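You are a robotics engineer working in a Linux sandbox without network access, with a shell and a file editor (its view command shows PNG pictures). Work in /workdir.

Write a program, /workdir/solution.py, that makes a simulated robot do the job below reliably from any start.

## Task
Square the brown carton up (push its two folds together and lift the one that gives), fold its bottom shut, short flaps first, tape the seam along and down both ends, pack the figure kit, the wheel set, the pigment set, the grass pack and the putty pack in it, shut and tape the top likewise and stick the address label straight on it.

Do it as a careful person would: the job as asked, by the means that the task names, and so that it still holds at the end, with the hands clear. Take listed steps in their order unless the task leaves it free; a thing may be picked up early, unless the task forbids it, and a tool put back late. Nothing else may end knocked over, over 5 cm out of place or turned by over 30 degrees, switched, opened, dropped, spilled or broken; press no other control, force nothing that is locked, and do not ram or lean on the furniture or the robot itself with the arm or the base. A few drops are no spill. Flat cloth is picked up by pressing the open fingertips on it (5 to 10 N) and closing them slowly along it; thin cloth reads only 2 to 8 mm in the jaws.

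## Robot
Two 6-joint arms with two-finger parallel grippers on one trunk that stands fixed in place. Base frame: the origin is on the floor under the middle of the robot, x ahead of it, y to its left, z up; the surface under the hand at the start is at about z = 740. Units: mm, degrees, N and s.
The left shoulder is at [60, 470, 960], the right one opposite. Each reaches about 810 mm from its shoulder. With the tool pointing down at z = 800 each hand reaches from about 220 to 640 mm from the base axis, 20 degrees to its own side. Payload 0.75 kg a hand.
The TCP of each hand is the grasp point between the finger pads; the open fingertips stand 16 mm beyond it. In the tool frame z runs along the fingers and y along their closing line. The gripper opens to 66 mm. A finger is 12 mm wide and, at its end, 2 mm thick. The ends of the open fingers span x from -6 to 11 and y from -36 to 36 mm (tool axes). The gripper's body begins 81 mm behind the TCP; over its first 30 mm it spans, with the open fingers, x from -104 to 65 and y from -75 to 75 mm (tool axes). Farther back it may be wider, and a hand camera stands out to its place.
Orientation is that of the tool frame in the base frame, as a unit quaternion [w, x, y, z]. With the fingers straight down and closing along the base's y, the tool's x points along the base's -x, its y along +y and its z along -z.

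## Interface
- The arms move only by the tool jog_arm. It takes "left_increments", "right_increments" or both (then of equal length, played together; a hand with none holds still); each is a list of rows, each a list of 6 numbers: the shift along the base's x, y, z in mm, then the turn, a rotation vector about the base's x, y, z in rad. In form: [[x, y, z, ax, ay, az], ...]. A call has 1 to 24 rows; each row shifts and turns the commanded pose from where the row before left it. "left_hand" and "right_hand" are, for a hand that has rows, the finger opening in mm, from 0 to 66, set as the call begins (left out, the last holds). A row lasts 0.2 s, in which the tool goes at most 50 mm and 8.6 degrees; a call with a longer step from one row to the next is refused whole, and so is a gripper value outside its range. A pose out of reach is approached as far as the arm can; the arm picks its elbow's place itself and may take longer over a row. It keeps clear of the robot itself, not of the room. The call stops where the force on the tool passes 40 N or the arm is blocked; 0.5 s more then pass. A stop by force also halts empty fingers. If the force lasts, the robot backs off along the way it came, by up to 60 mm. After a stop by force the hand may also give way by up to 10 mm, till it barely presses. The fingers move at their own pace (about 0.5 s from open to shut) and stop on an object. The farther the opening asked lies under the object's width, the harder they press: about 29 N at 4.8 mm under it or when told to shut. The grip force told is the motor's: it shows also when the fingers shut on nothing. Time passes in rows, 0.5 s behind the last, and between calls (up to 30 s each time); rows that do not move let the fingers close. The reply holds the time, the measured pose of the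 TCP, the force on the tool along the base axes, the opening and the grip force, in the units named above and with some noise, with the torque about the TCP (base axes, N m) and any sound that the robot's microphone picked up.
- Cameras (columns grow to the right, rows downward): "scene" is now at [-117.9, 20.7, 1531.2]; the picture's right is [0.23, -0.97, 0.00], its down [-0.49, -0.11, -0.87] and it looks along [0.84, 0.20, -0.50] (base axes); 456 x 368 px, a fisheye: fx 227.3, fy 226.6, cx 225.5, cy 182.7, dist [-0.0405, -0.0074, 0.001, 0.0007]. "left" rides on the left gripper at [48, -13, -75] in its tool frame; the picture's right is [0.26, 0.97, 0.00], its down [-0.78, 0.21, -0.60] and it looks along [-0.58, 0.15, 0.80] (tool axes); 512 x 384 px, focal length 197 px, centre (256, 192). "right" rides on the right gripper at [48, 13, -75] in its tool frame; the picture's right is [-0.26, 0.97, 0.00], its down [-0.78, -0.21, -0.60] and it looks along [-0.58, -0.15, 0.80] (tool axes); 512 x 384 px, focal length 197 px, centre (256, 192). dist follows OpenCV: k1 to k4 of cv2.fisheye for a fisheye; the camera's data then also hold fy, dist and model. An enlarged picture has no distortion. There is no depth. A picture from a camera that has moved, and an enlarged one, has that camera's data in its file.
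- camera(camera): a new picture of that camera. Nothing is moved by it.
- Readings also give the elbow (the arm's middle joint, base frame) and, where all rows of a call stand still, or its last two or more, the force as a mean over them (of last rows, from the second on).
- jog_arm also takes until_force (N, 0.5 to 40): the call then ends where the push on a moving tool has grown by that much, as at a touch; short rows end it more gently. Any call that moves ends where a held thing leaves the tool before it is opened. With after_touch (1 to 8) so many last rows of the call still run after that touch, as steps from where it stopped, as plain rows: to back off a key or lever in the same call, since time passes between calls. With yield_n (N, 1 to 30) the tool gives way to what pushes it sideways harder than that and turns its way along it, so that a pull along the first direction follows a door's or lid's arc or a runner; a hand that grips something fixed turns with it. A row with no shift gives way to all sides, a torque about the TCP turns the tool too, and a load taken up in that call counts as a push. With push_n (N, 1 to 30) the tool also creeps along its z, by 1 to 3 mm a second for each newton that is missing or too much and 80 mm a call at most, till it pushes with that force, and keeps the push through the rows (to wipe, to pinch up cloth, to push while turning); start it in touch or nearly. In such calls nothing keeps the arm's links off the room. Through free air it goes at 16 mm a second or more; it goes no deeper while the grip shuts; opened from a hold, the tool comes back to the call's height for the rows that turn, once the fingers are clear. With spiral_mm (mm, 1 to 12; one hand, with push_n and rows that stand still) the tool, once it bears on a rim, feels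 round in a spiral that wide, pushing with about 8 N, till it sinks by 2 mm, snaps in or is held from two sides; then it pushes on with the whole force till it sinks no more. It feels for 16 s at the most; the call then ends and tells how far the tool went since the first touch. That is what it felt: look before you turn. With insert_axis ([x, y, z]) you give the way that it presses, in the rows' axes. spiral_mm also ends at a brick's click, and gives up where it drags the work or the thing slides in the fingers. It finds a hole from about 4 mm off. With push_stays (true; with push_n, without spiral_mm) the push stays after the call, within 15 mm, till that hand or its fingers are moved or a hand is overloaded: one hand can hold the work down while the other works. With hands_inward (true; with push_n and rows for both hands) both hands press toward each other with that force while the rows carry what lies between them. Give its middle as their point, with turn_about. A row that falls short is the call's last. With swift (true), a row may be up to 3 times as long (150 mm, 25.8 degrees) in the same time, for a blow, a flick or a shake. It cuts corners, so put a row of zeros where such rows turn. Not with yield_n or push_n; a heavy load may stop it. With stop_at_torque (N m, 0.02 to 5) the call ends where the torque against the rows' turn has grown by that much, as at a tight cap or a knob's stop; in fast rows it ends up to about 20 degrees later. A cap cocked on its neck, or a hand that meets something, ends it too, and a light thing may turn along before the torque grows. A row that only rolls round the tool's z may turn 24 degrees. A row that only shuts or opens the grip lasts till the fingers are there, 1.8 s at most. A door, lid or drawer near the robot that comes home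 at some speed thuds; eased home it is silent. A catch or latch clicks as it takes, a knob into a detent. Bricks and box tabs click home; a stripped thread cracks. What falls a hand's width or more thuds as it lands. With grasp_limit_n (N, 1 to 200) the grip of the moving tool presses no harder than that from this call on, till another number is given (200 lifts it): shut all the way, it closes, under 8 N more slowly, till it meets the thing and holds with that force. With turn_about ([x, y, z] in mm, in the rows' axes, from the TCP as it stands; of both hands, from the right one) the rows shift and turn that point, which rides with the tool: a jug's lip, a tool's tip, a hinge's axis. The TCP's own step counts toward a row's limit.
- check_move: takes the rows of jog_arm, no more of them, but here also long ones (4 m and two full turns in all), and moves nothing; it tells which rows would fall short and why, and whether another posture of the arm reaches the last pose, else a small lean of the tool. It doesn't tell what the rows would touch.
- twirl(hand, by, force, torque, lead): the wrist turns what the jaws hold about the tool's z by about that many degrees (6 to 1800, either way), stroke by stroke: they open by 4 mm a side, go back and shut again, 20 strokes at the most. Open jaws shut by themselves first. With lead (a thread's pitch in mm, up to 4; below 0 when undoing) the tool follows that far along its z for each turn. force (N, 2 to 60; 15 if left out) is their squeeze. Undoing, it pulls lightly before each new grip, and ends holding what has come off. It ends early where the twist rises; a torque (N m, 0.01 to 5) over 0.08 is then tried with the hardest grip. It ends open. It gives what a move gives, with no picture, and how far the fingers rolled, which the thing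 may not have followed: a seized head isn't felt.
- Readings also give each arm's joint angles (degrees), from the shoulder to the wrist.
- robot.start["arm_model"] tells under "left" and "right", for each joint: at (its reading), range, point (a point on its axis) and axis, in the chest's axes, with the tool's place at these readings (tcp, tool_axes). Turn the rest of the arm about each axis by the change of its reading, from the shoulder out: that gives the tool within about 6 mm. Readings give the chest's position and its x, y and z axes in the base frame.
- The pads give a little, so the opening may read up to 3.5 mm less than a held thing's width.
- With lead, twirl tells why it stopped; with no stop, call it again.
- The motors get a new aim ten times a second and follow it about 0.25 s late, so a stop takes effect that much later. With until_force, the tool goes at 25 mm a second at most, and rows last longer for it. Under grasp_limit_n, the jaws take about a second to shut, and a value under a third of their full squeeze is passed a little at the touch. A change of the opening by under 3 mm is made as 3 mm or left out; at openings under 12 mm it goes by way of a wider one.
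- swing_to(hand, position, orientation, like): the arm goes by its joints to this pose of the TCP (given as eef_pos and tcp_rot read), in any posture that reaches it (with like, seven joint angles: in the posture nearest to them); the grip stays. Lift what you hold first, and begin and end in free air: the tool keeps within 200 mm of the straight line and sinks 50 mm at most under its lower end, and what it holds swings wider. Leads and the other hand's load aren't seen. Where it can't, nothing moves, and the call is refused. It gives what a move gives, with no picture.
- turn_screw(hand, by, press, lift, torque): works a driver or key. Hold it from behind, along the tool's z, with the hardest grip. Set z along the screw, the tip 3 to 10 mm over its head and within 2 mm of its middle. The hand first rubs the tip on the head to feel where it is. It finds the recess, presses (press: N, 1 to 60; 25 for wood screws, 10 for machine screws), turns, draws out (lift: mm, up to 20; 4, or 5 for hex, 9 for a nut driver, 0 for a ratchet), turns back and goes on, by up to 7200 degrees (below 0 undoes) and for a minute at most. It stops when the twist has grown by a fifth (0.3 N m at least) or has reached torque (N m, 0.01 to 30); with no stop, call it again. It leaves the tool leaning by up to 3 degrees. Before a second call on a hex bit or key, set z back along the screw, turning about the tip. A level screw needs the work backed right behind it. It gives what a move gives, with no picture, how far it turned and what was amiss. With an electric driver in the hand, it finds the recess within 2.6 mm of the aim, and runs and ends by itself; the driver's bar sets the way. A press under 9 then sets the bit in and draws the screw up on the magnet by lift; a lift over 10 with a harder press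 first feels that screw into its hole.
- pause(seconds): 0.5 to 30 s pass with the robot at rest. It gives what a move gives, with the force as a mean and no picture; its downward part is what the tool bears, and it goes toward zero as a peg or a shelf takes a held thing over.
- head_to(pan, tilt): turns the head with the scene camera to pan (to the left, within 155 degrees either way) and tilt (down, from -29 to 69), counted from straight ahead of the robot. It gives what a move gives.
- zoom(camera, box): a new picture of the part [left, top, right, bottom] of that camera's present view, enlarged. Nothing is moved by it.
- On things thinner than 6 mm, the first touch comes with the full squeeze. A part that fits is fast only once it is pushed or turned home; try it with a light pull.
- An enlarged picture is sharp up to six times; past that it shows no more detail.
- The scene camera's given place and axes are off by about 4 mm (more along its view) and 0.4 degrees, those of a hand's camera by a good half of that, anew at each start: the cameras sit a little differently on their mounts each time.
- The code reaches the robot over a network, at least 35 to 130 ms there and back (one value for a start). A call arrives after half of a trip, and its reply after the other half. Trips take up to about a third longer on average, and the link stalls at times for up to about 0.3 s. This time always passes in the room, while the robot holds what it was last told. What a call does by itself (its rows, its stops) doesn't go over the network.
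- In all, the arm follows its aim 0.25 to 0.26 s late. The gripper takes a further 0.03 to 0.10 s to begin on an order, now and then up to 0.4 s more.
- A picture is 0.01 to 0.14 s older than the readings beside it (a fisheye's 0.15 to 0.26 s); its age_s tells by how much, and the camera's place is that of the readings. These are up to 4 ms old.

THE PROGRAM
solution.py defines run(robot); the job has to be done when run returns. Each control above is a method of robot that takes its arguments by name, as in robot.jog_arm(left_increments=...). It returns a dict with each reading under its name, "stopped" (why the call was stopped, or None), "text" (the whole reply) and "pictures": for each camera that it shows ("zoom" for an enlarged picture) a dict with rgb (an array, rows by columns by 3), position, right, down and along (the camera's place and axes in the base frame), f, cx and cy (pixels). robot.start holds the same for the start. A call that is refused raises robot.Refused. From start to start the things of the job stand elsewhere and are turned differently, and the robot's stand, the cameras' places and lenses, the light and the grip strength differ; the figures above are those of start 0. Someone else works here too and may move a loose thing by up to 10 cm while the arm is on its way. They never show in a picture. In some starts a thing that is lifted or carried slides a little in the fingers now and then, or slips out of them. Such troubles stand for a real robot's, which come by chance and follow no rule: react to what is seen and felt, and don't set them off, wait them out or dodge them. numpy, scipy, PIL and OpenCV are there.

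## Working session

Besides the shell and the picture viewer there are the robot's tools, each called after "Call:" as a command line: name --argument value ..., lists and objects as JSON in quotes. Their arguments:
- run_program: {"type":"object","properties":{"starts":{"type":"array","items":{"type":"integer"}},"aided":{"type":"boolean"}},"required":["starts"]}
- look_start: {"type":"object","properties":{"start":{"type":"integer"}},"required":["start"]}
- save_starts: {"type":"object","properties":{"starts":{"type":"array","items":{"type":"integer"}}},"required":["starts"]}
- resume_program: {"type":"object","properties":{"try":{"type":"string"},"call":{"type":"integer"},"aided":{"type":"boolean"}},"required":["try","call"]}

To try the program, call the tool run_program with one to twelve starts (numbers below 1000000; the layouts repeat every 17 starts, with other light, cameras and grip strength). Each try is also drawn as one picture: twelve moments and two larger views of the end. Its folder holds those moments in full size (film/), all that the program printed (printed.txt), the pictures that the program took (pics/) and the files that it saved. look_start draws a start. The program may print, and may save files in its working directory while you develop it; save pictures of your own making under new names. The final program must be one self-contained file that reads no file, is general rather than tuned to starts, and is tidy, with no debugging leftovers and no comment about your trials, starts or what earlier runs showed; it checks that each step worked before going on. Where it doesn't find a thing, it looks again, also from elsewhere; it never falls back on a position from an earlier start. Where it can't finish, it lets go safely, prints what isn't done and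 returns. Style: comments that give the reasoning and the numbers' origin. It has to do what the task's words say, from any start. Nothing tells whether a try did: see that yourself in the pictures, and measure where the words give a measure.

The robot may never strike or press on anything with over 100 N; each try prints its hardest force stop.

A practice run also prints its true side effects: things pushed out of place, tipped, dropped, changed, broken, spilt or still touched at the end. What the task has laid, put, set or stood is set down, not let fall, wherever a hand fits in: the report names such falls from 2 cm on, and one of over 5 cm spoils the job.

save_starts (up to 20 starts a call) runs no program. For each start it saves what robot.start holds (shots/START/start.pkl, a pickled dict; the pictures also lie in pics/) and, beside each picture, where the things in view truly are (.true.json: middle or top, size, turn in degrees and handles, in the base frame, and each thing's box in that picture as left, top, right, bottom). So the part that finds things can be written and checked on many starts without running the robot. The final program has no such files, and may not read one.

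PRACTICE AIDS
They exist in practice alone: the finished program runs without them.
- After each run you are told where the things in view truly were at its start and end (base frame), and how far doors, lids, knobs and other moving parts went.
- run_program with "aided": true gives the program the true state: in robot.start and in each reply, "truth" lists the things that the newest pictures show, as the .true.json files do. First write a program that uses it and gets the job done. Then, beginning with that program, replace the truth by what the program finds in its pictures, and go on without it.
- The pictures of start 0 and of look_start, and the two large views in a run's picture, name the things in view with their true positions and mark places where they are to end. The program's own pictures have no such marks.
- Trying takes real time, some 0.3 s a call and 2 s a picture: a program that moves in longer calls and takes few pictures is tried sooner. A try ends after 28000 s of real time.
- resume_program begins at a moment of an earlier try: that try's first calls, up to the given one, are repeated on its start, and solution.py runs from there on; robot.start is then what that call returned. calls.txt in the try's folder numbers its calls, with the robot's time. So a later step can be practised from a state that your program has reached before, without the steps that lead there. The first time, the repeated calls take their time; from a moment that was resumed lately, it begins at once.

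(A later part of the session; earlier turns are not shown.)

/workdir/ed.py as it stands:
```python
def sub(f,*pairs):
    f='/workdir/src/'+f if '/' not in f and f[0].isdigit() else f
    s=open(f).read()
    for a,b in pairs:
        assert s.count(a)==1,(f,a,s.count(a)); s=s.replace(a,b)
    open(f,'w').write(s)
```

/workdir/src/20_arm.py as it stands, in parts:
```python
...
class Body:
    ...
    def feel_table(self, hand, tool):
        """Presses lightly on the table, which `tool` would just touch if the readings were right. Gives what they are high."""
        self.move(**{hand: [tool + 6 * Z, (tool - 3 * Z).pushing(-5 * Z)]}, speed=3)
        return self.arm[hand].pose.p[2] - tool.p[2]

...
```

Call:
run_program --starts '[0,1]' --aided true

```text
start 0: the program ran to its end; ended at 1827 s after 773 calls; force stops 0; side effects: none; picture: runs/087_start0/film.png
truly, at the start (base frame, mm): brown carton middle [365.0, -65.0, 742.0], turned -90.0 degrees; figure kit middle [318.0, 117.0, 753.0], turned 177.0 degrees; brown carton inside top [325.0, -65.0, 818.0], turned -90.0 degrees; wheel set middle [320.0, 228.0, 755.0], turned 90.0 degrees; pigment set middle [486.0, 243.0, 757.0], turned -48.0 degrees; grass pack middle [476.0, 85.0, 752.0], turned -24.0 degrees; putty pack middle [620.0, 138.0, 754.0], turned 61.0 degrees; address label middle [580.0, -10.0, 815.0], turned -90.0 degrees; brown carton back bottom flap middle [281.0, -215.0, 751.0], turned to 0.0 degrees (shut 90.0, open 0.0); brown carton back wall middle [365.0, -215.0, 751.0], turned to 178.0 degrees (shut 90.0, open 0.0); brown carton front bottom flap middle [281.0, -65.0, 742.0], turned to 0.0 degrees (shut 90.0, open 0.0); brown carton left bottom flap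 middle [285.0, -30.0, 748.0], turned to 0.0 degrees (shut 90.0, open 0.0); brown carton left wall middle [365.0, -30.0, 748.0], turned to 2.0 degrees (shut 90.0, open 0.0); brown carton back top flap middle [449.0, -215.0, 751.0], turned to 0.0 degrees (shut 90.0, open 0.0); brown carton front top flap middle [449.0, -65.0, 742.0], turned to 0.0 degrees (shut 90.0, open 0.0); brown carton left top flap middle [445.0, -30.0, 748.0], turned to 0.0 degrees (shut 90.0, open 0.0)
truly, at the end (base frame, mm): brown carton middle [421.0, 203.0, 787.0], turned -92.0 degrees; figure kit middle [325.0, 284.0, 760.0], turned -2.0 degrees; brown carton inside top [345.0, 205.0, 748.0], turned -92.0 degrees; wheel set middle [320.0, 117.0, 762.0], turned -1.0 degrees; pigment set middle [319.0, 231.0, 763.0], turned -178.0 degrees; grass pack middle [324.0, 178.0, 758.0], turned 178.0 degrees; putty pack middle [322.0, 189.0, 783.0], turned 0.0 degrees; address label middle [308.0, 204.0, 835.0], turned -2.0 degrees; brown carton left top flap middle [347.0, 278.0, 829.0], turned to 90.0 degrees (shut 90.0, open 0.0); brown carton back top flap middle [306.0, 206.0, 833.0], turned to 90.3 degrees (shut 90.0, open 0.0); brown carton left wall middle [347.0, 317.0, 787.0], turned to 89.8 degrees (shut 90.0, open 0.0); brown carton front top flap middle [383.0, 204.0, 833.0], turned to 90.2 degrees (shut 90.0, open 0.0); brown carton back wall middle [268.0, 207.0, 787.0], turned to 90.2 degrees (shut 90.0, open 0.0); red tape gun middle [384.0, -448.0, 769.0], turned -5.0 degrees; brown carton right top flap middle [343.0, 131.0, 829.0], turned to 90.0 degrees (shut 90.0, open 0.0); brown carton left bottom flap middle [347.0, 278.0, 745.0], turned to 89.7 degrees (shut 90.0, open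 0.0)
truly, parts that move: brown carton back bottom flap turns from 90 (shut) to 0 (open) degrees: 0 at the start, 0 to 90.3 on the way, 90 at the end; brown carton back wall turns from 90 (shut) to 0 (open) degrees: 178 at the start, 47.6 to 178 on the way, 90.2 at the end; brown carton front bottom flap turns from 90 (shut) to 0 (open) degrees: 0 at the start, 0 to 90.3 on the way, 90 at the end; brown carton left bottom flap turns from 90 (shut) to 0 (open) degrees: 0 at the start, 0 to 137.6 on the way, 89.7 at the end; brown carton left wall turns from 90 (shut) to 0 (open) degrees: 2 at the start, 2 to 132.4 on the way, 89.8 at the end; brown carton back top flap turns from 90 (shut) to 0 (open) degrees: 0 at the start, -74.6 to 90.3 on the way, 90.3 at the end; brown carton front top flap turns from 90 (shut) to 0 (open) degrees: 0 at the start, -75.7 to 90.3 on the way, 90.2 at the end; brown carton left top flap turns from 90 (shut) to 0 (open) degrees: 0 at the start, 0 to 136.4 on the way, 90 at the end

start 1: the program ran to its end; ended at 954 s after 397 calls; force stops 4, the hardest at 45 N; side effects: none; picture: runs/087_start1/film.png
truly, at the start (base frame, mm): brown carton middle [296.0, -192.0, 742.0], turned -74.0 degrees; figure kit middle [328.0, 159.0, 753.0], turned 107.0 degrees; brown carton inside top [257.0, -203.0, 819.0], turned -74.0 degrees; wheel set middle [406.0, 25.0, 755.0], turned -173.0 degrees; pigment set middle [435.0, 175.0, 757.0], turned 162.0 degrees; grass pack middle [490.0, 75.0, 752.0], turned -94.0 degrees; putty pack middle [569.0, 68.0, 754.0], turned 56.0 degrees; address label middle [582.0, -83.0, 815.0], turned -117.0 degrees; brown carton left top flap middle [363.0, -137.0, 748.0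], turned to 0.0 degrees (shut 90.0, open 0.0); brown carton front top flap middle [376.0, -169.0, 742.0], turned to -0.0 degrees (shut 90.0, open 0.0); brown carton left wall middle [286.0, -159.0, 748.0], turned to 2.0 degrees (shut 90.0, open 0.0); brown carton back top flap middle [418.0, -313.0, 751.0], turned to 0.0 degrees (shut 90.0, open 0.0); brown carton back wall middle [337.0, -336.0, 751.0], turned to 178.0 degrees (shut 90.0, open 0.0); brown carton left bottom flap middle [209.0, -181.0, 748.0], turned to 0.0 degrees (shut 90.0, open 0.0); brown carton front bottom flap middle [215.0, -216.0, 742.0], turned to -0.0 degrees (shut 90.0, open 0.0); brown carton back bottom flap middle [256.0, -360.0, 751.0], turned to 0.0 degrees (shut 90.0, open 0.0)
truly, at the end (base frame, mm): brown carton middle [255.0, 12.0, 861.0], turned -80.0 degrees; figure kit middle [424.0, 556.0, 753.0], turned 180.0 degrees; brown carton inside top [330.0, 25.0, 901.0], turned -80.0 degrees; wheel set middle [543.0, 366.0, 755.0], turned 180.0 degrees; pigment set middle [542.0, 605.0, 757.0], turned 179.0 degrees; grass pack middle [541.0, 485.0, 752.0], turned 0.0 degrees; putty pack middle [420.0, 436.0, 754.0], turned 179.0 degrees; address label middle [582.0, -83.0, 815.0], turned -117.0 degrees; red tape gun middle [462.0, -350.0, 789.0], turned -84.0 degrees; brown carton right top flap middle [349.0, -85.0, 782.0], turned to -0.0 degrees (shut 90.0, open 0.0); brown carton right wall middle [349.0, -85.0, 861.0], turned to 89.8 degrees (shut 90.0, open 0.0); label feeder middle [605.0, -95.0, 777.0], turned -117.0 degrees; brown carton right bottom flap middle [343.0, -48.0, 905.0], turned to 87.3 degrees (shut 90.0, open 0.0); brown carton left top flap middle [312.0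, 135.0, 782.0], turned to 0.0 degrees (shut 90.0, open 0.0); brown carton left wall middle [312.0, 135.0, 861.0], turned to 89.8 degrees (shut 90.0, open 0.0); brown carton back top flap middle [406.0, 38.0, 778.0], turned to -0.1 degrees (shut 90.0, open 0.0)
truly, parts that move: brown carton left top flap turns from 90 (shut) to 0 (open) degrees: 0 at the start, 0 to 0 on the way, 0 at the end; brown carton front top flap turns from 90 (shut) to 0 (open) degrees: -0 at the start, -0 to 1.6 on the way, 1.6 at the end; brown carton left wall turns from 90 (shut) to 0 (open) degrees: 2 at the start, 2 to 133.2 on the way, 89.8 at the end; brown carton back top flap turns from 90 (shut) to 0 (open) degrees: 0 at the start, -0.1 to 1.4 on the way, -0.1 at the end; brown carton back wall turns from 90 (shut) to 0 (open) degrees: 178 at the start, 46.8 to 178 on the way, 90.2 at the end; brown carton left bottom flap turns from 90 (shut) to 0 (open) degrees: 0 at the start, 0 to 137.1 on the way, 87.3 at the end; brown carton front bottom flap turns from 90 (shut) to 0 (open) degrees: -0 at the start, -0 to 90.3 on the way, 53.2 at the end; brown carton back bottom flap turns from 90 (shut) to 0 (open) degrees: 0 at the start, 0 to 90.3 on the way, 53.2 at the end
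```

```bash
cd /workdir; N=500 ./G 087 | grep -v -E "packs|confirm (fig|whe|pig|gra|put)" | awk '/start1/{exit} 1' | cut -c1-150 | head -170
```

```text
== 087_start0
34 cal 31 0.48806364899458204 [-1.2 -0.2 0.3 2.7 0.1 -1.3 0.9 0.2 0.2 -1.5 -2.4 -1.8 7.3 0.2 -2.4 -0.3 -0.5 -0.6]
41 cal 0.066199461913925 0.48032584147314333 [-1.2 -0.2 0.3 2.7 0.1 -1.3 0.9 0.2 0.2 -1.5 -2.4 -1.8 7.3 0.1 -2.3 -0.3 -0.5 -0.6]
41 CK s00_calibrate t=52
43 see label 0.30 on its feeder [581. -7. 815.] 1.0 err [0.5 2.9 0. ] 1.0
143 see carton 0.19 2 [369. -62. 740.] 1.0 err [4.3 3.3] 1.0 
144 see carton 0.17 2 [369. -62. 740.] 1.0 err [4.3 3.3] 1.0 
148 confirm carton 0.14 0.14 [-0.7 0.4 0.2]
155 see carton 0.13 2 [342. 18. 740.] 0.0 err [5.4 3.1] 0.0 
156 see carton 0.12 2 [341. 19. 740.] 0.4 err [4. 3.6] 0.4 
160 confirm carton 0.12 0.12 [0.4 -0.2 -0.2]
161 felt -0.49799746413896173
163 high -0.5303474741665468
165 squeezed L [0.1 113.3 3.7] e [0.1 -1.2 1.7] F [4. 7. 3.] R [-2.1 -228.1 18.9] e [-2. 0.5 -1.1] F [-8. -17. 6.]
167 30 L [1. 114.3 3.7] e [0.9 -0.2 1.8] F [3. 5. 2.] R [-1. -208.1 89.4] e [-0.9 0.4 -0.3] F [0. -8. -6.]
169 84 L [1. 113. 4.] e [1.1 -1.2 1.3] F [1. 1. 10.] R [-0.1 -95.6 163.2] e [-0.1 -1.2 -0.6] F [-6. -10. 0.]
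180 see carton 0.18 89 [341. 16. 740.] -0.9 err [1.8 1.8] 0.1 lw=89.3
181 see carton 0.17 89.0 [341. 16. 740.] -0.9 err [1.8 1.8] 0.1 lw=89.3
181 CK s02_square_up t=340
182 see carton 0.18 89 [340. 16. 740.] -0.7 err [1.1 1.8] 0.3 lw=89.3
186 confirm carton 0.15 0.15 [1.4 0. 0.3]
187 clamped L [1.6 113.7 -0.7] e [1.5 0.2 -0.8] F [-6. 13. 7.] R [0.2 -113.8 -0.4] e [0.1 -0.4 -0.5] F [-2. -12. 4.]
188 lifted L [-0.7 112.9 -2. ] e [-0.6 -0.7 -2. ] F [7. 3. -10.] R [-1.6 -114.4 -3.6] e [-1.6 -0.9 -3.5] F [6. -4. -10.]
190 rolled L [0.4 115.2 -1. ] e [0.4 0.7 -1.1] F [-6. 11. 4.] R [-1.8 -113.9 -0.4] e [-1.7 0.6 -0.4] F [-8. -12. 3.]
191 down L [0.5 114.4 1.3] e [0.5 -0.1 1.1] F [-7. 10. 7.] R [-0.7 -114.6 1.2] e [-0.6 -0. 1.2] F [-7. -13. 7.]
196 see carton 0.20 (0, 0) [338. 25. 907.] -0.3 err [4.4 1.3] 0.7 lw=90.6
196 CK s03_stand_up t=384
197 see carton 0.20 (0, 0) [338. 25. 907.] -0.3 err [4.4 1.3] 0.7 lw=90.6
201 confirm carton 0.20 0.20 [0. 0. 0.]
203 134 L [2.5 84.5 -19.7] e [2.5 2.3 -1.7] F [3. -6. 7.] R [2. -84.2 -20.4] e [2.1 -2. -2.5] F [2. 6. 8.]
204 Q [257.0, 26.0, 861.0] -91.0 90 lB=135 lw=90 rB=134
211 see carton 0.25 (85, 0) [338. 26. 907.] -0.3 err [5. 1.] 0.7 lB=83.4 lw=90.1 rB=83.2
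215 confirm carton 0.16 0.16 [-1.1 0. 0. ]
216 28 L [61.4 5. 51.9] e [8.9 4.9 -4. ] F [19. -9. 1.] R [-55.8 2.6 55.1] e [-4.3 2.5 -0.3] F [-10. -10. 0.]
217 38 L [56.6 6.9 50.4] e [13.1 6.9 -0.9] F [21. -9. 4.] R [-52.8 5.8 53.1] e [-11.2 5.6 3.1] F [-12. -10. 6.]
218 TROUBLE fold_flaps the long flaps jam on the short ones ['fold_flaps:1264', 'fold_long:1246']
218 CK trouble218 t=499
224 see carton 0.25 (85, 10) [339. 26. 907.] 3.5 err [5.2 -0.7] -0.5 bB=8.3 fB=11.3 lB=83.3 lw=88.5 rB=83.1
228 confirm carton 0.25 0.25 [-0.7 0. 0. ]
230 134 L [3.5 86.3 -20.7] e [3.2 4.3 -2.7] F [2. -4. 7.] R [1.7 -84. -19.5] e [1.8 -1.8 -1.6] F [2. 5. 9.]
231 Q [259.0, 27.0, 861.0] -87.0 90 bB=8 fB=11 lB=136 lw=88 rB=137
238 see carton 0.25 (85, 10) [340. 29. 907.] 2.8 err [4.4 0.1] -0.2 bB=7.5 fB=10.6 lB=83.4 lw=88.6 rB=83.2
242 confirm carton 0.16 0.16 [-0.4 0. 0. ]
243 28 L [57.8 2.6 51.5] e [5.2 2.9 -4.4] F [13. -3. 0.] R [-53.7 1.2 56.5] e [-2.4 1. 1.1] F [-12. -11. 2.]
244 38 L [53.3 3.9 50.4] e [9.6 4.5 -0.9] F [18. -7. 3.] R [-47.5 4.5 51.1] e [-6.2 4.1 1.1] F [-11. -9. 2.]
245 48 L [43.5 4.2 45. ] e [8.1 4.6 -0.2] F [16. -6. 5.] R [-39.6 4.9 45. ] e [-6.2 4.4 1.3] F [-9. -8. 3.]
246 90 L [22.2 3.1 5.1] e [7. 3.5 -1.8] F [7. -3. 9.] R [-21.6 3.3 5.4] e [-6.7 2.9 -1.1] F [-2. 2. 10.]
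247 Q [257.0, 26.0, 861.0] -86.0 90 bB=90 fB=90 lB=90 lw=90 rB=90
253 see carton 0.26 (87, 53) [337. 32. 907.] 5.0 err [3.2 1.5] 1.0 bB=53.1 fB=53.2 lB=87.5 lw=89.6 rB=87.5
253 CK s04_fold_flaps t=659
254 see carton 0.26 (87, 53) [337. 32. 907.] 5.0 err [3.2 1.5] 1.0 bB=53.1 fB=53.2 lB=87.5 lw=89.6 rB=87.5
255 tape [0 -2 -2 -3 -5 -3 -5 -4 -4 -7 -8 -4 -2 -3 -5]
257 see tape gun 0.20 flat [396. -429. 769.] -7.9 err [2.5 4.4 0. ] 2.1 tilt 0
261 confirm tape gun 0.14 0.14 [1.4 0. -0.2]
267 held 0.25 [-24.2 14. 1. -0.5 0.2] [3.3 -1.8 3.4]
271 confirm carton 0.25 0.25 [0. -0.7 -0.3]
275 held 0.26 [-24. 14.5 0.5 0. 0. ] [-0.8 -1.5 3.6]
276 >> heard: rip
276 down L [0.2 88.9 5.9] e [0.3 -1. 2.3] F [0. 1. 17.]
277 >> heard: rip, rip, rip
278 end L [0.6 88.9 5.9] e [0.6 -0.9 2.2] F [2. 1. 18.]
279 >> heard: rip
285 held 0.25 [-23.8 14.5 0. -0.5 0. ] [4.8 -3.4 1.1]
286 touch L [2.1 115.5 -29. ] e [2.2 -1.3 0.9] F [-3. 2. 3.] R [1.2 -125.1 -5. ] e [-0. -2. -0.4] F [2. -1. 0.]
287 >> heard: rip
287 wall L [-0.4 118.6 -61.6] e [-0.5 1.5 -1.5] F [2. 5. 3.] R [1.9 -110.1 -31. ] e [1.3 -5.1 -1.1] F [3. -9. 2.]
288 >> heard: snap
288 cut L [0.3 118.4 -29.8] e [0.2 1.3 -2.7] F [-2. 9. -7.] R [4.8 -98. -32.7] e [1.2 -2.2 3.5] F [-10. -11. -6.]
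295 held 0.24 [-15. 16.5 0.5 -1. 0. ] [1.6 3. 0.7]
304 see carton 0.22 (90, 90) [337. 33. 907.] 4.8 err [2.9 1.2] 0.8 bB=90.3 fB=90.3 lB=90.0 lw=89.7 rB=90.0
305 tape [55 54 53 52 52 53 52 52 51 52 52 53 53 53 54]
309 tape [59 61 65 65 66 75 75]
309 CK s05_tape_right_half t=786
311 see carton 0.21 (90, 90) [338. 33. 907.] 4.9 err [3.2 1.2] 0.9 bB=90.3 fB=90.3 lB=90.0 lw=89.7 rB=90.0
315 confirm carton 0.20 0.20 [0. 0. 0.]
318 slid L [58. 94. -29.] e [-2.3 1.2 -2. ] F [-8. 12. -2.] R [-61.1 -95.7 -27.6] e [4.1 -4.6 -0.6] F [-12. -16. -3.]
323 see carton 0.19 (90, 90) [339. 24. 907.] 89.6 err [4.8 1.5] 0.6 bB=90.3 fB=90.3 lB=89.9
323 CK s06_turn_across t=812
324 see carton 0.19 (90, 90) [340. 24. 907.] -90.3 err [5.2 1.7] 0.7 bB=90.3 fB=90.3 lB=89.9
328 confirm carton 0.15 0.15 [0. -0.7 0. ]
332 slid L [-56. 94.7 -29.1] e [0.7 2.9 -2. ] F [1. -1. -4.] R [58.5 -96.2 -28.1] e [1.9 -4.6 -1.1] F [-12. -14. -1.]
337 see carton 0.21 (90, 90) [337. 25. 907.] -2.2 err [1.8 0.9] 0.8 bB=90.2 fB=90.2 lB=89.9 lw=89.7 rB=89.9
337 CK s07_turn_along t=843
338 see carton 0.21 (90, 90) [337. 25. 907.] -2.0 err [1.6 1. ] 1.0 bB=90.2 fB=90.2 lB=89.9 lw=89.7 rB=89.9
339 tape [0 -1 0 -1 -1 -1 -1 0 0 51 51 52 52 52 53]
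341 see tape gun 0.20 flat [393. -433. 769.] -6.1 err [3.4 4.1 0. ] 1.9 tilt 0
345 confirm tape gun 0.14 0.14 [-0.4 0. 0. ]
351 held 0.25 [-23.5 13. 1. -1. 0.2] [4.1 0. 3. ]
355 confirm carton 0.21 0.21 [0. 0. -0.3]
359 held 0.26 [-23. 14. 0.5 -2. 0. ] [-0.5 -2. 2.4]
360 >> heard: rip
360 down L [1. 91.2 6.1] e [1. 1.3 2.5] F [2. 3. 19.]
361 >> heard: rip, rip, rip
362 >> heard: rip
362 end L [0.9 91.4 5.7] e [0.9 1.5 2. ] F [0. 3. 19.]
369 held 0.25 [-22.5 13.5 0.8 -2.5 -0.2] [1.2 -2.7 1.2]
370 touch L [3.1 115.9 -28.6] e [3. -1.1 1.2] F [-2. 3. 2.] R [3.3 -126.5 -7. ] e [1. -1.5 -0.6] F [2. -2. 1.]
371 >> heard: rip
371 wall L [0.4 118.4 -60.5] e [0.4 1.4 -0.5] F [4. 6. 4.] R [2.8 -109.7 -32.9] e [1.3 -3.6 -2. ] F [2. -9. 1.]
372 >> heard: snap
372 cut L [0.2 118.3 -28. ] e [0.3 1.3 -1. ] F [4. 8. -6.] R [6.4 -98.9 -33.3] e [1.6 -1.3 3.5] F [-10. -12. -5.]
379 held 0.24 [-14.8 15.5 0.5 -1.5 0.2] [3.4 2.3 1.5]
388 see carton 0.20 (87, 53) [341. 25. 907.] -2.4 err [2.8 -0. ] 0.6 bB=90.3 fB=90.2 lB=90.0 lw=89.8 rB=90.0
389 tape [54 53 52 52 51 51 51 52 51 52 52 51 53 53 54]
393 tape [64 63 63 67 70 74 77]
393 CK s08_tape_right_half t=968
395 see carton 0.19 (90, 90) [340. 26. 907.] -2.2 err [2. 1.] 0.8 bB=90.3 fB=90.2 lB=90.0 lw=89.8 rB=90.0
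399 confirm carton 0.19 0.19 [-0.7 -0.7 -0.3]
400 clamped L [0.4 114.6 -0.5] e [0.4 0.1 -0.5] F [-6. 13. 5.] R [2. -114.8 0. ] e [1.8 -0.3 -0. ] F [-5. -16. 6.]
401 lifted L [-0.9 115.1 -2.5] e [-0.9 0.6 -2.5] F [8. 5. -9.] R [0.7 -114.4 -4.4] e [0.6 0.1 -4.3] F [-2. -8. -8.]
404 rolled L [0.5 114. -2.3] e [0.3 -0.6 -2.1] F [9. 6. -9.] R [1.9 -115.7 -4.7] e [1.8 -1.1 -4.6] F [9. -5. -9.]
405 down L [0.1 114.9 -1.3] e [0. 0.3 -1.2] F [-5. 11. 7.] R [-1.2 -114.8 -2.4] e [-1.3 -0.2 -2.4] F [-6. -12. 6.]
411 see carton 0.20 (0, 0) [336. 26. 834.] 0.3 err [3. 1.7] 0.3 
411 CK s09_turn_over t=1012
412 see carton 0.20 (0, 0) [336. 26. 834.] 0.3 err [3. 1.7] 0.3 
415 confirm carton 0.17 0.17 [-0.7 0. 0. ]
417 -80 L [-119.9 -0.1 13.6] e [5.9 0.1 3.1] F [4. 2. 12.] R [121.1 8.4 17. ] e [-4.6 8.2 4.7] F [-12. -8. 8.]
423 see carton 0.23 (0, -42) [336. 26. 834.] 2.3 err [1.4 1. ] 0.3 
423 CK s10_splay t=1045
424 see carton 0.23 (0, -42) [336. 26. 834.] 2.3 err [1.4 1. ] 0.3 
425 packed [0. 0. 0. 0. 0.]
441 confirm carton 0.20 0.20 [0. 0. 0.]
443 berth L [17.3 -73.3 -62.5] e [1.2 0.6 -0.2] F [-4. 9. 4.]
449 see carton 0.22 (0, -42) [336. 26. 834.] 2.2 err [1.8 1.3] 0.2 
450 packed [1152. 0. 0. 0. 0.]
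466 confirm carton 0.18 0.18 [0. 0. 0.3]
468 berth L [18.6 75.1 -62.3] e [2.6 1.8 -1.7] F [2. -4. 3.]
474 see carton 0.21 (0, -42) [336. 26. 834.] 2.2 err [1.8 1.3] 0.2 
475 packed [1157. 865. 0. 0. 0.]
491 confirm carton 0.18 0.18 [0. 0. 0.3]
493 berth L [18.7 -24.4 -66. ] e [2.7 -1.3 1. ] F [0. 2. 3.]
499 see carton 0.21 (0, -42) [336. 26. 834.] 2.3 err [1.7 1. ] 0.3 
500 packed [1124. 868. 1065. 0. 0.]
516 confirm carton 0.18 0.18 [0. 0. 0.]
518 berth L [17.7 27.5 -76.1] e [1.6 -0.4 0.9] F [2. -2. 4.]
524 see carton 0.19 (0, -42) [336. 26. 834.] 2.4 err [1.8 0.1] 0.4 
525 packed [1130. 833. 1051. 1030. 0.]
541 confirm carton 0.17 0.17 [0. 0. 0.]
543 berth L [17.9 19.3 -49. ] e [1.9 0.4 0. ] F [1. -3. 5.]
549 see carton 0.20 (0, -42) [336. 26. 834.] 2.4 err [1.7 0.4] 0.4 
550 packed [1129. 813. 998. 362. 909.]
550 CK s11_pack_next t=1252
551 see carton 0.20 (0, -42) [336. 26. 834.] 2.4 err [1.7 0.4] 0.4 
555 confirm carton 0.20 0.20 [0. 0. -0.3]
557 134 L [1.5 84.2 -19. ] e [1.4 2.1 -1.1] F [2. -6. 7.] R [3. -85.1 -18.4] e [3.1 -2.9 -0.5] F [2. 7. 8.]
558 Q [258.0, 23.0, 787.0] 92.0 90 bB=90 lB=90 lt=132 lw=90 rB=90 rt=133
565 see carton 0.22 (85, -42) [336. 26. 834.] 2.1 err [1.7 0.4] 0.1 rt=83.1
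569 confirm carton 0.14 0.14 [0. -0.7 0.3]
570 28 L [54.3 -0.9 52.7] e [2. -0.7 -3.3] F [17. -10. 0.] R [-55. 2.1 56.5] e [-3.7 1.9 1.1] F [-12. -11. 5.]
571 38 L [44. -1.2 49.3] e [0.9 -1.1 -2. ] F [11. -6. 0.] R [-42.3 1.1 49.4] e [-0.8 1. -0.5] F [-7. -5. 3.]
572 48 L [34.9 -1.3 43.1] e [0.1 -1.2 -2.1] F [14. -8. 1.] R [-34.9 1.6 44.1] e [-1.4 1.5 0.4] F [-7. -8. 4.]
573 90 L [17.8 -0.5 5.7] e [2.7 -0.3 -1.3] F [5. -5. 9.] R [-18.2 2.2 6. ] e [-3.2 2.1 -0.5] F [-2. 1. 8.]
574 Q [256.0, 17.0, 787.0] 94.0 90 bB=90 bt=90 fB=90 ft=89 lt=90 rt=90
580 see carton 0.29 (87, 53) [335. 23. 834.] 4.6 err [2.5 0.6] 0.6 rt=87.3
580 CK s12_fold_flaps t=1403
581 see carton 0.29 (87, 53) [335. 23. 834.] 4.6 err [2.5 0.6] 0.6 rt=87.3
582 tape [0 -1 -1 -2 -1 -1 -1 -1 -1 -1 -2 -1 -2 -2 -2]
584 see tape gun 0.20 flat [392. -437. 769.] -5.5 err [3. 4.2 0. ] 1.5 tilt 0
588 confirm tape gun 0.15 0.15 [0.7 0. 0. ]
594 held 0.25 [-25. 13.5 0.8 0. 0.2] [4.8 -1.2 3.5]
598 confirm carton 0.28 0.28 [0. 0. 0.]
602 held 0.26 [-25.2 14.5 0.2 0.5 0.2] [1.6 -3.1 2.1]
603 >> heard: rip
603 down L [-0.3 89.4 5. ] e [-0.3 -0.6 1.4] F [1. 1. 17.] R [2.5 27.2 14.6] e [2.4 -0.9 -3.1] F [6. 4. 9.]
604 >> heard: rip, rip, rip
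605 >> heard: rip
605 end L [-0.2 89.2 5.1] e [-0.2 -0.7 1.5] F [-0. 0. 17.] R [-1.9 -103.3 11. ] e [0.7 -2.9 -4.6] F [13. 6. 4.]
612 held 0.25 [-24.5 14. 0.5 -0.5 0.5] [0.6 -4. 0.3]
613 touch L [2.2 116.5 -31.7] e [2.2 -0.3 -1.7] F [-2. 3. 2.] R [0.7 -126. -7.5] e [0.4 -1.4 -0.9] F [2. -2. 0.]
614 >> heard: rip, snap, rip
```

```bash
cd /workdir; N=500 ./G 087 | awk '/start1/{f=1} f' | grep -v -E "packs|confirm (fig|whe|pig|gra|put)" | cut -c1-170 | tail -62
```

```text
271 48 L [43.1 2.4 45.3] e [7.6 3.6 0.2] F [14. -6. 4.] R [-38.5 2.8 43.7] e [-5.2 1.9 0. ] F [-10. -9. 4.]
272 90 L [22.7 1.8 7.6] e [7.1 2.8 0.7] F [4. -2. 9.] R [-21.7 3.1 5.8] e [-6.9 2.1 -0.7] F [-2. 1. 11.]
273 Q [258.0, 7.0, 861.0] -81.0 90 bB=88 fB=90 ft=1 lB=90 lw=90 rB=90
279 see carton 0.27 (87, 53) [342. 24. 907.] 9.8 err [7.8 5. ] 0.8 bB=53.2 fB=53.2 lB=87.3 lw=89.8 rB=87.3
279 CK s04_fold_flaps t=766
280 see carton 0.26 (87, 53) [342. 24. 907.] 9.8 err [7.8 5. ] 0.8 bB=53.2 fB=53.2 lB=87.3 lw=89.8 rB=87.3
281 tape [1 -9 -12 -13 -16 -18 -16 -16 -13 3 -5 -6 -15 -19 -16]
283 see tape gun 0.20 flat [419. -521. 769.] 2.9 err [8. 5.4 0. ] 1.9 tilt 0
287 confirm tape gun 0.18 0.18 [0.7 0.7 0. ]
293 held 0.26 [-26.8 12. 0.2 -0.5 0. ] [8.2 1. 3. ]
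297 confirm carton 0.25 0.25 [0. 0. 0.]
298 TROUBLE tape_right_half the right hand can't reach [353. -265. 1193.] ['tape_right_half:1566', 'tape_along:1515', 'move:1770', 'move:335', 'command:273']
298 CK trouble298 t=803
303 held 0.22 [-25.5 8. 0.8 1. 0. ] [5.9 6.5 4.8]
313 see carton 0.24 (90, 90) [343. 24. 907.] 9.8 err [7.8 5. ] 0.8 bB=90.3 fB=90.3 ft=1.3 lB=90.0 lw=89.8 rB=90.0
314 tape [-1 0 -1 -1 -1 -1 -1 -1 -1 -1 -1 -1 0 -1 -1]
316 see tape gun 0.20 flat [425. -539. 769.] 2.4 
320 confirm tape gun 0.17 0.17 [-1.1 0.4 0.2]
326 held 0.08 [-13. -6.5 1. 0. -0.5] [8. 6. 12.7]
327 held 0.11 [-12.2 -4.5 0.5 -9. 0.2] [12.1 5.8 7.6]
327 TROUBLE tape_right_half the tape gun isn't to be seen in the hand ['tape_right_half:1566', 'tape_along:1509', 'find_held_gun:1434']
327 CK trouble327 t=852
332 held 0.11 [-10. -3. 0. -18.5 0.8] [12.7 6.9 4.3]
333 held 0.11 [-12. -6. 1.2 -10.5 0.2] [10.5 11.4 8.2]
338 see carton 0.26 (87, 53) [338. 30. 907.] 10.1 err [7.5 4.2] 0.1 bB=53.2 ft=1.6 lB=87.3 lw=89.8
339 tape [1 -10 -13 -14 -15 -18 -18 -16 -11 1 -4 -7 -11 -19 -20]
341 see tape gun 0.19 on its roll [451. -339. 785.] -67.3 err [11.4 6.9 -3.6] -0.3 tilt 90
346 confirm tape gun 0.11 0.11 [-1.2 1.2 0. ]
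347 >> stopped in row 4 (right hand): the force on the tool passed its limit at 45 N (the readings are from after the stop); the commanded pose is now the measured one
347 TROUBLE tape_right_half an arm was stopped (stopped in row 4 (right hand): the force on the tool passed its limit at 45 N (the readings are from after the stop); the 
347 CK trouble347 t=888
351 see carton 0.27 (87, 53) [338. 30. 907.] 10.1 err [7.5 4.2] 0.1 lw=89.8 rB=87.3
352 tape [0 -13 -14 -16 -14 -17 -19 -11 -11 2 -1 -6 -13 -15 -20]
354 see tape gun 0.09 on its roll [438. -221. 785.] 177.3 err [-8.3 124.5 -3.6] 68.3 tilt 90
355 see tape gun 0.09 on its roll [435. -221. 785.] 177.2 err [-11. 124.3 -3.6] 68.2 tilt 90
359 confirm tape gun 0.05 0.14 [6.1 1.8 3.7]
359 TROUBLE tape_right_half the tape gun has been moved ['tape_right_half:1565', 'take_gun:1456', 'confirm:732']
359 CK trouble359 t=904
363 see carton 0.27 (87, 53) [338. 30. 907.] 10.1 err [7.5 4.2] 0.1 lw=89.8 rB=87.3
364 tape [1 -10 -14 -15 -18 -16 -18 -16 -12 2 -2 -5 -14 -14 -22]
366 see tape gun 0.19 on its roll [456. -338. 785.] -71.5 err [10. 7.3 -3.6] -0.5 tilt 90
370 confirm tape gun 0.12 0.12 [0. -1.8 0.5]
371 >> stopped in row 4 (right hand): the force on the tool passed its limit at 43 N (the readings are from after the stop); the commanded pose is now the measured one
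371 TROUBLE tape_right_half an arm was stopped (stopped in row 4 (right hand): the force on the tool passed its limit at 43 N (the readings are from after the stop); the 
371 CK trouble371 t=922
375 see carton 0.27 (87, 53) [338. 30. 907.] 10.1 err [7.5 4.2] 0.1 lw=89.8 rB=87.3
376 tape [1 -11 -17 -17 -16 -17 -18 -17 -14 1 -2 -7 -11 -16 -21]
378 see tape gun 0.13 on its roll [462. -340. 785.] -75.2 err [10.9 5.7 -3.6] -0.2 tilt 90
382 confirm tape gun 0.13 0.13 [0.4 0.7 -0.3]
383 >> stopped in row 4 (right hand): the force on the tool passed its limit at 44 N (the readings are from after the stop); the commanded pose is now the measured one
383 TROUBLE tape_right_half an arm was stopped (stopped in row 4 (right hand): the force on the tool passed its limit at 44 N (the readings are from after the stop); the 
383 CK trouble383 t=937
387 see carton 0.27 (87, 53) [338. 30. 907.] 10.1 err [7.5 4.2] 0.1 lw=89.8 rB=87.3
388 tape [0 -10 -15 -16 -16 -16 -19 -13 -14 2 -2 -8 -11 -18 -19]
390 see tape gun 0.13 on its roll [468. -341. 785.] -80.2 err [10.7 6.5 -3.6] -0.2 tilt 90
394 confirm tape gun 0.16 0.16 [0. 0.7 -0.2]
395 >> stopped in row 4 (right hand): the force on the tool passed its limit at 42 N (the readings are from after the stop); the commanded pose is now the measured one
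395 TROUBLE tape_right_half an arm was stopped (stopped in row 4 (right hand): the force on the tool passed its limit at 42 N (the readings are from after the stop); the 
395 CK trouble395 t=952
397 TROUBLE s05_tape_right_half an arm was stopped (stopped in row 4 (right hand): the force on the tool passed its limit at 42 N (the readings are from after the stop); 
397 CK trouble397 t=954
397 GAVE UP
```

```bash
cd /workdir; N=600 ./G 087 | awk '/start1/{exit} 1' | awk '$1>613' | grep -E "TROUBLE|label|stuck|tape \[|ALL|GAVE|held" | cut -c1-130; N=500 ./G 087 | awk '/start1/{f=1} f' | grep -E " cal |felt|high|TROUBLE| (28|38|48) L|\(85|see label" | awk '$1<272' | cut -c1-150
```

```text
622 held 0.24 [-17.2 18. 0. -1. 0.2] [7.1 -0.9 0.7]
632 tape [52 51 49 48 49 48 49 48 49 48 49 49 49 49 48]
636 tape [81 79 80 79 80 80 87]
666 tape [0 -1 -1 -1 -2 -1 -1 -1 2 48 48 48 48 49 49]
678 held 0.25 [-24.8 14. 1. -1. 0. ] [3.5 -2. 3.1]
686 held 0.26 [-25.2 15.5 0. -0.5 0.5] [-0.3 -3.8 1.2]
696 held 0.26 [-25. 13.5 0.2 -1.5 0. ] [1.7 -3.8 1.3]
706 held 0.24 [-15.8 16. 0.5 -2. 0. ] [2.9 1.9 0.9]
716 tape [51 48 49 49 48 48 48 48 48 49 50 49 49 49 50]
720 tape [70 74 75 75 76 78 80]
736 see label 0.29 on its feeder [581. -7. 815.] 1.0 err [0.5 2.9 0. ] 1.0
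741 confirm label 0.25 0.25 [0.7 0. -0.4]
754 see label 0.25 on the carton [309. 202. 836.] 89.3 err [0.4 -3.6 -8.5] 1.3
771 see label 0.31 on the carton [309. 204. 836.] 88.7 err [0.7 -0.3 0.5] 0.7
771 stuck [-1.8 2.9 0. ]
773 CK s18_stick_label t=1824
773 ALL DONE
34 cal 32 0.6026074586416436 [-0. -0.6 -0.1 -1.3 -0.3 -1.9 0.9 -0.2 -0.1 -0.6 -2.9 -4.6 0.3 -3.6 8.5 0.4 -0.2 -0.5]
41 cal 3.6481028408893508 0.6567116486410105 [-0.2 0. -0.1 -1.1 -0.3 -2.2 1. 0.1 -0.1 -0.6 -3. -4.6 -0.1 -6.6 9.5 0.1 -0.2 -0.6]
43 see label 0.28 on its feeder [589. -77. 815.] -26.4 err [6.8 6.1 0. ] 0.6
161 felt 1.6647120398517927
163 high -0.33467937718660323
211 see carton 0.26 (85, 0) [340. 27. 907.] -0.6 err [8.2 4.1] 0.4 lB=83.0 lw=90.2 rB=83.2
216 28 L [62.9 6.1 50.9] e [10.4 5.9 -4.9] F [19. -8. 0.] R [-59. 2.3 55.8] e [-7.6 2.3 0.5] F [-10. -10. 1.]
217 TROUBLE fold_flaps the long flaps jam on the short ones ['fold_flaps:1264', 'fold_long:1246']
223 see carton 0.20 (85, 10) [342. 27. 907.] 4.6 err [9.5 2.3] -0.4 bB=6.3 fB=7.8 lB=82.9 lw=88.2 rB=83.1
237 see carton 0.20 (85, 10) [344. 24. 907.] 4.1 err [9.1 2.9] 0.1 bB=5.8 fB=7.7 lB=83.4 lw=88.1 rB=83.2
242 28 L [61.1 3.5 51.3] e [8.4 4.1 -4.6] F [19. -8. 0.] R [-56.3 2. 54.6] e [-5.1 1.7 -0.7] F [-11. -11. 3.]
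243 38 L [56.8 5.9 49.7] e [12.8 7. -1.7] F [18. -8. 2.] R [-51.4 5.7 51.8] e [-10.2 4.7 1.9] F [-12. -8. 2.]
244 TROUBLE fold_flaps the long flaps jam on the short ones ['fold_flaps:1264', 'fold_long:1246']
250 see carton 0.25 (85, 10) [344. 23. 907.] 8.5 err [9.9 4.3] 0.5 bB=9.0 fB=15.0 lB=83.1 lw=88.9 rB=83.1
264 see carton 0.27 (85, 10) [345. 21. 907.] 8.2 err [9. 4.5] 0.2 bB=8.3 fB=13.3 lB=83.0 lw=89.4 rB=83.3
269 28 L [57.8 2.5 51.6] e [5. 3.2 -4.3] F [16. -7. -0.] R [-54.8 2.4 57.9] e [-3.7 1.8 2.5] F [-11. -11. 2.]
270 38 L [51.5 2.7 50.6] e [7.7 3.9 -0.8] F [13. -6. 1.] R [-45.7 3. 50.1] e [-4.5 2.3 0.1] F [-11. -9. 2.]
271 48 L [43.1 2.4 45.3] e [7.6 3.6 0.2] F [14. -6. 4.] R [-38.5 2.8 43.7] e [-5.2 1.9 0. ] F [-10. -9. 4.]
```

View /workdir/runs/087_start0/film.png

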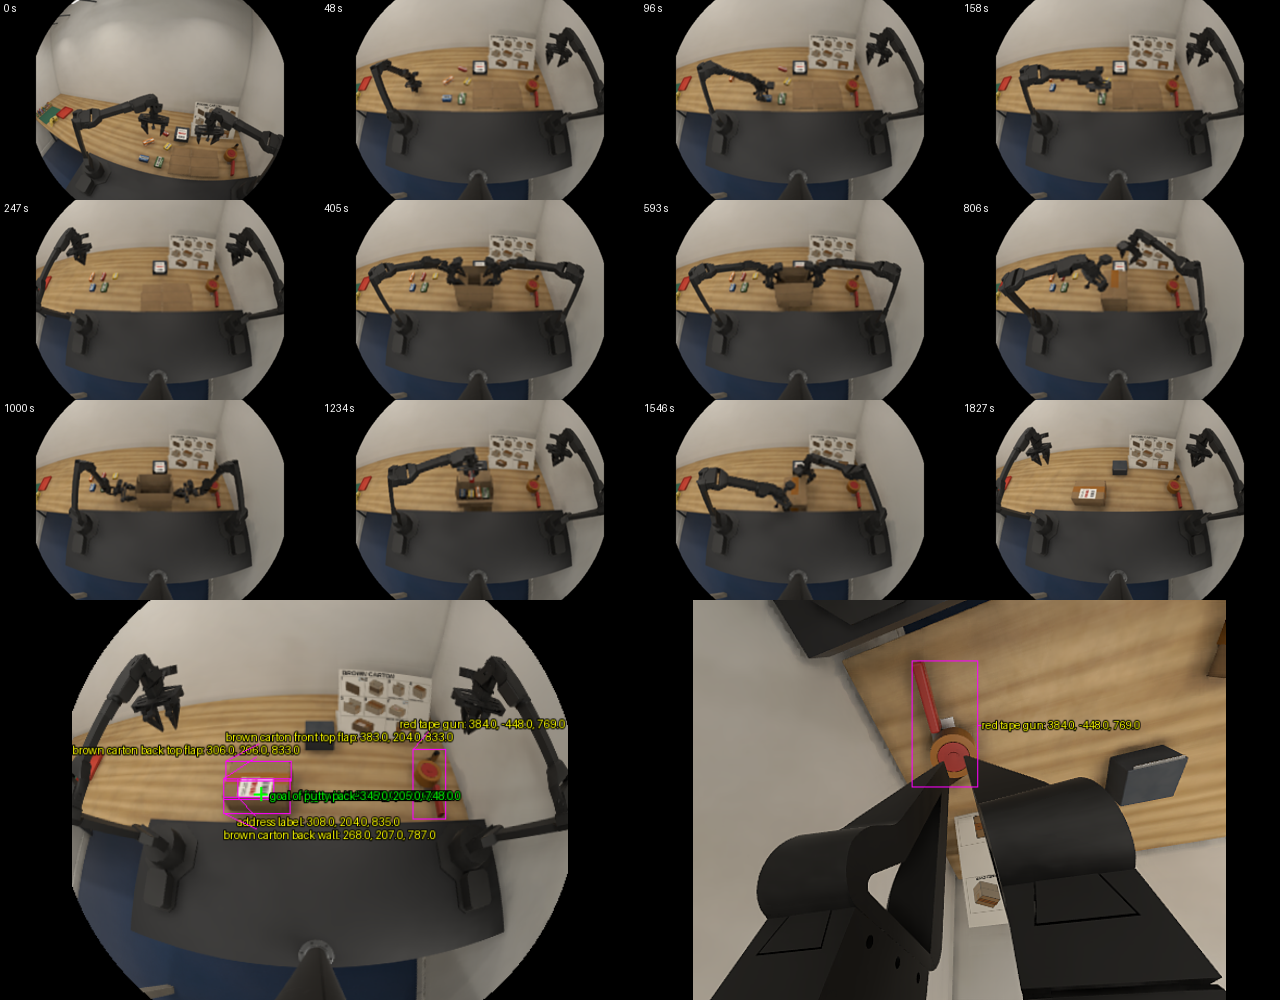

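```bash
cd /workdir
for r in 083 084; do N=900 ./G $r ' (2[0-9]|3[0-9]|4[0-9]|50|90) L|Q (long|short|rest|[0-9]+)|TROUBLE fold' | grep -v " 30 L" | cut -c1-140 ; done | head -70; grep -n -A18 "^def fold_long" src_old2/60_carton.py
```

```text
== 083_start0
171 Q 30 [344.0, 26.0, 742.0] -91.0 0 bw=149.4 lw=30.6
174 Q 84 [344.0, 24.0, 744.0] -91.0 1 bw=94.3 lw=85.7 rw=85.7
179 Q 131 [344.0, 24.0, 742.0] -91.0 0 bw=48.3 lw=131.7 rw=131.7
182 Q 86.5 [344.0, 17.0, 742.0] -91.0 0 bw=89.0 lw=91.0 rw=91.0
== 083_start3
169 Q 30 [340.0, 24.0, 742.0] -89.0 0 bw=149.6 lw=30.4
172 Q 84 [339.0, 22.0, 744.0] -90.0 1 bw=92.6 lw=87.4 rw=87.4
177 Q 131 [339.0, 22.0, 742.0] -90.0 0 bw=47.7 lw=132.3 rw=132.3
180 Q 86.5 [339.0, 18.0, 742.0] -90.0 0 bw=88.8 lw=91.2 rw=91.2
== 084_start1
191 Q 30 [345.0, 24.0, 742.0] -92.0 0 bw=150.5 lw=29.5
194 Q 84 [346.0, 23.0, 744.0] -92.0 1 bw=93.4 lw=86.6 rw=86.6
199 Q 131 [344.0, 21.0, 742.0] -92.0 0 bw=46.9 lw=133.1 rw=133.1
202 Q 86.5 [342.0, 15.0, 742.0] -92.0 0 bw=88.0 lw=92.0 rw=92.0
581 TROUBLE fold_long an arm was stopped (stopped in row 9 (right hand): the force on the tool passed its limit at 40 N (the readings are fr
594 TROUBLE fold_long an arm was stopped (stopped in row 7 (right hand): the force on the tool passed its limit at 40 N (the readings are fr
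607 TROUBLE fold_long an arm was stopped (stopped in row 5 (right hand): the force on the tool passed its limit at 40 N (the readings are fr
620 TROUBLE fold_long an arm was stopped (stopped in row 4 (right hand): the force on the tool passed its limit at 40 N (the readings are fr
== 084_start2
171 Q 30 [345.0, 27.0, 742.0] -92.0 0 bw=149.5 lw=30.5
174 Q 84 [346.0, 24.0, 744.0] -93.0 1 bw=93.1 lw=86.9 rw=86.9
179 Q 131 [346.0, 25.0, 742.0] -93.0 0 bw=47.7 rw=132.3
182 Q 86.5 [345.0, 18.0, 742.0] -92.0 0 bw=88.3 lw=91.7 rw=91.7
== 084_start4
180 Q 30 [344.0, 32.0, 762.0] -89.0 10 bw=178.0 lw=2.0
181 Q 84 [344.0, 32.0, 762.0] -89.0 10 bw=178.0 lw=2.0
199 Q 30 [340.0, 36.0, 742.0] -90.0 0 bw=149.7 lw=30.3
202 Q 84 [339.0, 34.0, 744.0] -90.0 1 bw=93.6 lw=86.4 rw=86.4
207 Q 131 [339.0, 34.0, 742.0] -90.0 0 bw=47.6 lw=132.4 rw=132.4
210 Q 86.5 [339.0, 28.0, 742.0] -90.0 0 bw=89.6 lw=90.4 rw=90.4
== 084_start5
170 Q 30 [341.0, 25.0, 742.0] -90.0 0 bw=149.9 lw=30.1
173 Q 84 [342.0, 24.0, 744.0] -90.0 1 bw=94.2 lw=85.8 rw=85.8
178 Q 131 [342.0, 24.0, 742.0] -90.0 0 bw=48.4 rw=131.6
181 Q 86.5 [342.0, 18.0, 742.0] -91.0 0 bw=89.4 lw=90.6 rw=90.6
== 084_start7
185 Q 30 [341.0, 24.0, 742.0] -90.0 0 bw=149.7 lw=30.3
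188 Q 84 [340.0, 21.0, 744.0] -91.0 1 bw=94.4 lw=85.6 rw=85.6
193 Q 131 [340.0, 22.0, 742.0] -91.0 0 bw=48.3 rw=131.7
196 Q 86.5 [340.0, 18.0, 742.0] -91.0 0 bw=90.7 lw=89.3 rw=89.3
== 084_start8
198 Q 30 [336.0, 12.0, 742.0] -88.0 0 bw=178.0 lw=2.0
199 Q 84 [336.0, 12.0, 742.0] -88.0 0 bw=178.0 lw=2.0
228 Q 30 [339.0, 29.0, 762.0] -88.0 10 bw=178.0 lw=2.0
229 Q 84 [339.0, 29.0, 762.0] -88.0 10 bw=178.0 lw=2.0
247 Q 30 [333.0, 35.0, 742.0] -90.0 0 bw=149.3 lw=30.7
250 Q 84 [332.0, 32.0, 744.0] -91.0 1 bw=93.6 lw=86.4 rw=86.4
255 Q 131 [332.0, 33.0, 742.0] -91.0 0 bw=48.6 lw=131.4 rw=131.4
258 Q 86.5 [331.0, 28.0, 742.0] -91.0 0 bw=89.9 lw=90.1 rw=90.1
214:def fold_long(body, eye, rim):
215-    """Shuts both long flaps and holds them a while. They spring back to about 53 degrees, till they are taped."""
216-    box, _, long = find_box(eye, rim)
217-    if min(long) > 45:
218-        return True
219-    start = min(*long, 30)
220-    body.swing(**on_long_flaps(box + 90 * Z, start, 15), grip=SHUT)
221-    body.follow([on_long_flaps(box, start, 12)], free=True)
222-    confirm(find_box(eye, rim, box)[0], box, "carton")
223-    body.follow([on_long_flaps(box, a, force=min((a - start) / 5, 6)) for a in np.linspace(start, 45, 10)], speed=6)
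224-    DBG3(45, box, body)
225-    body.follow([on_long_flaps(box, a, force=7) for a in (60, 75, 90)], speed=5)
226-    DBG3(90, box, body)
227-    body.wait(25)
228-    body.follow([on_long_flaps(box, a) for a in (75, 60, 45)] + [on_long_flaps(box, 45, 15)], speed=8)
229-    body.leave()
230-
231-
232-def inside_long_flaps(box, angle, radius=52, back=0, force=0):
```

```bash
cd /workdir; for d in runs/08[34]_start*; do echo $d; grep -B3 -A4 -E "CK s[0-9]+_fold_short" $d/log.txt | grep -E "Q | L " | sed -E 's/  +/ /g; s/\[ /[/g' | cut -c1-150 | sed -E 's/ [bf][Bt]=90//g'; done | head -56
```

```text
runs/083_start0
214 Q [258.0, 25.0, 861.0] -90.0 90 lB=134 lw=89 rB=137
227 Q [252.0, 26.0, 861.0] -88.0 90 bB=32 fB=40 ft=1 lB=86 lw=90
544 Q [253.0, 25.0, 787.0] 91.0 90 lB=90 lt=135 lw=90 rB=90 rt=133
557 Q [249.0, 25.0, 787.0] 93.0 90 bt=26 ft=27 lt=84 rt=84
runs/083_start3
212 Q [261.0, 24.0, 861.0] -89.0 90 lB=132 lw=89 rB=132
225 Q [263.0, 29.0, 861.0] -89.0 90 bB=29 bt=1 fB=33 lB=85 lw=90
511 Q [264.0, 20.0, 787.0] 90.0 90 lB=90 lt=132 lw=90 rB=90 rt=128
524 Q [260.0, 22.0, 787.0] 92.0 90 bt=25 ft=25 lt=83 rt=83
runs/084_start1
234 Q [257.0, 16.0, 861.0] -90.0 90 lB=137 lw=90 rB=139
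247 Q [247.0, 14.0, 861.0] -85.0 90 bB=31 fB=44 ft=3 lB=86 lw=90
567 Q [245.0, 20.0, 787.0] 91.0 90 lB=90 lt=136 lw=90 rB=90 rt=133
580 Q [236.0, 15.0, 787.0] 97.0 90 bt=20 ft=22 lt=83 rt=82
runs/084_start2
214 Q [261.0, 24.0, 861.0] -88.0 90 lB=133 lw=90 rB=135
227 Q [259.0, 26.0, 861.0] -87.0 90 bB=32 fB=39 lB=86 lw=90
544 Q [261.0, 23.0, 787.0] 92.0 90 lB=90 lt=131 lw=90 rB=90 rt=132
557 Q [259.0, 19.0, 787.0] 94.0 90 bt=45 ft=44 lt=86 rt=86
runs/084_start4
242 Q [259.0, 27.0, 861.0] -89.0 90 lB=128 lw=89 rB=133
255 Q [257.0, 33.0, 861.0] -88.0 90 bB=32 fB=38 lB=86 lw=90
572 Q [262.0, 24.0, 787.0] 92.0 90 lB=90 lt=133 lw=90 rB=90 rt=129
585 Q [260.0, 31.0, 787.0] 91.0 90 bt=28 ft=28 lt=84 rt=84
runs/084_start5
213 Q [266.0, 23.0, 861.0] -89.0 90 lB=135 lw=89 rB=136
226 Q [269.0, 29.0, 861.0] -88.0 90 bB=25 bt=1 fB=29 lB=84 lw=90
543 Q [270.0, 22.0, 787.0] 92.0 90 lB=90 lt=136 lw=90 rB=90 rt=133
556 Q [268.0, 27.0, 787.0] 91.0 90 bt=33 ft=35 lt=85 rt=85
runs/084_start7
228 Q [261.0, 23.0, 861.0] -90.0 90 lB=130 lw=90 rB=126
241 Q [258.0, 28.0, 861.0] -88.0 90 bB=24 fB=28 lB=84 lw=90
578 Q [256.0, 27.0, 787.0] 92.0 90 lB=90 lt=130 lw=90 rB=90 rt=127
591 Q [251.0, 28.0, 787.0] 93.0 90 bt=26 ft=27 lt=83 rt=83
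runs/084_start8
290 Q [260.0, 23.0, 861.0] -90.0 90 lB=133 lw=89 rB=132
303 Q [258.0, 25.0, 861.0] -88.0 90 bB=30 fB=41 ft=1 lB=87 lw=89 rB=85
620 Q [265.0, 24.0, 787.0] 91.0 90 lB=90 lt=129 lw=90 rB=90 rt=127
633 Q [264.0, 25.0, 787.0] 92.0 90 bt=26 ft=27 lt=84 rt=83
```

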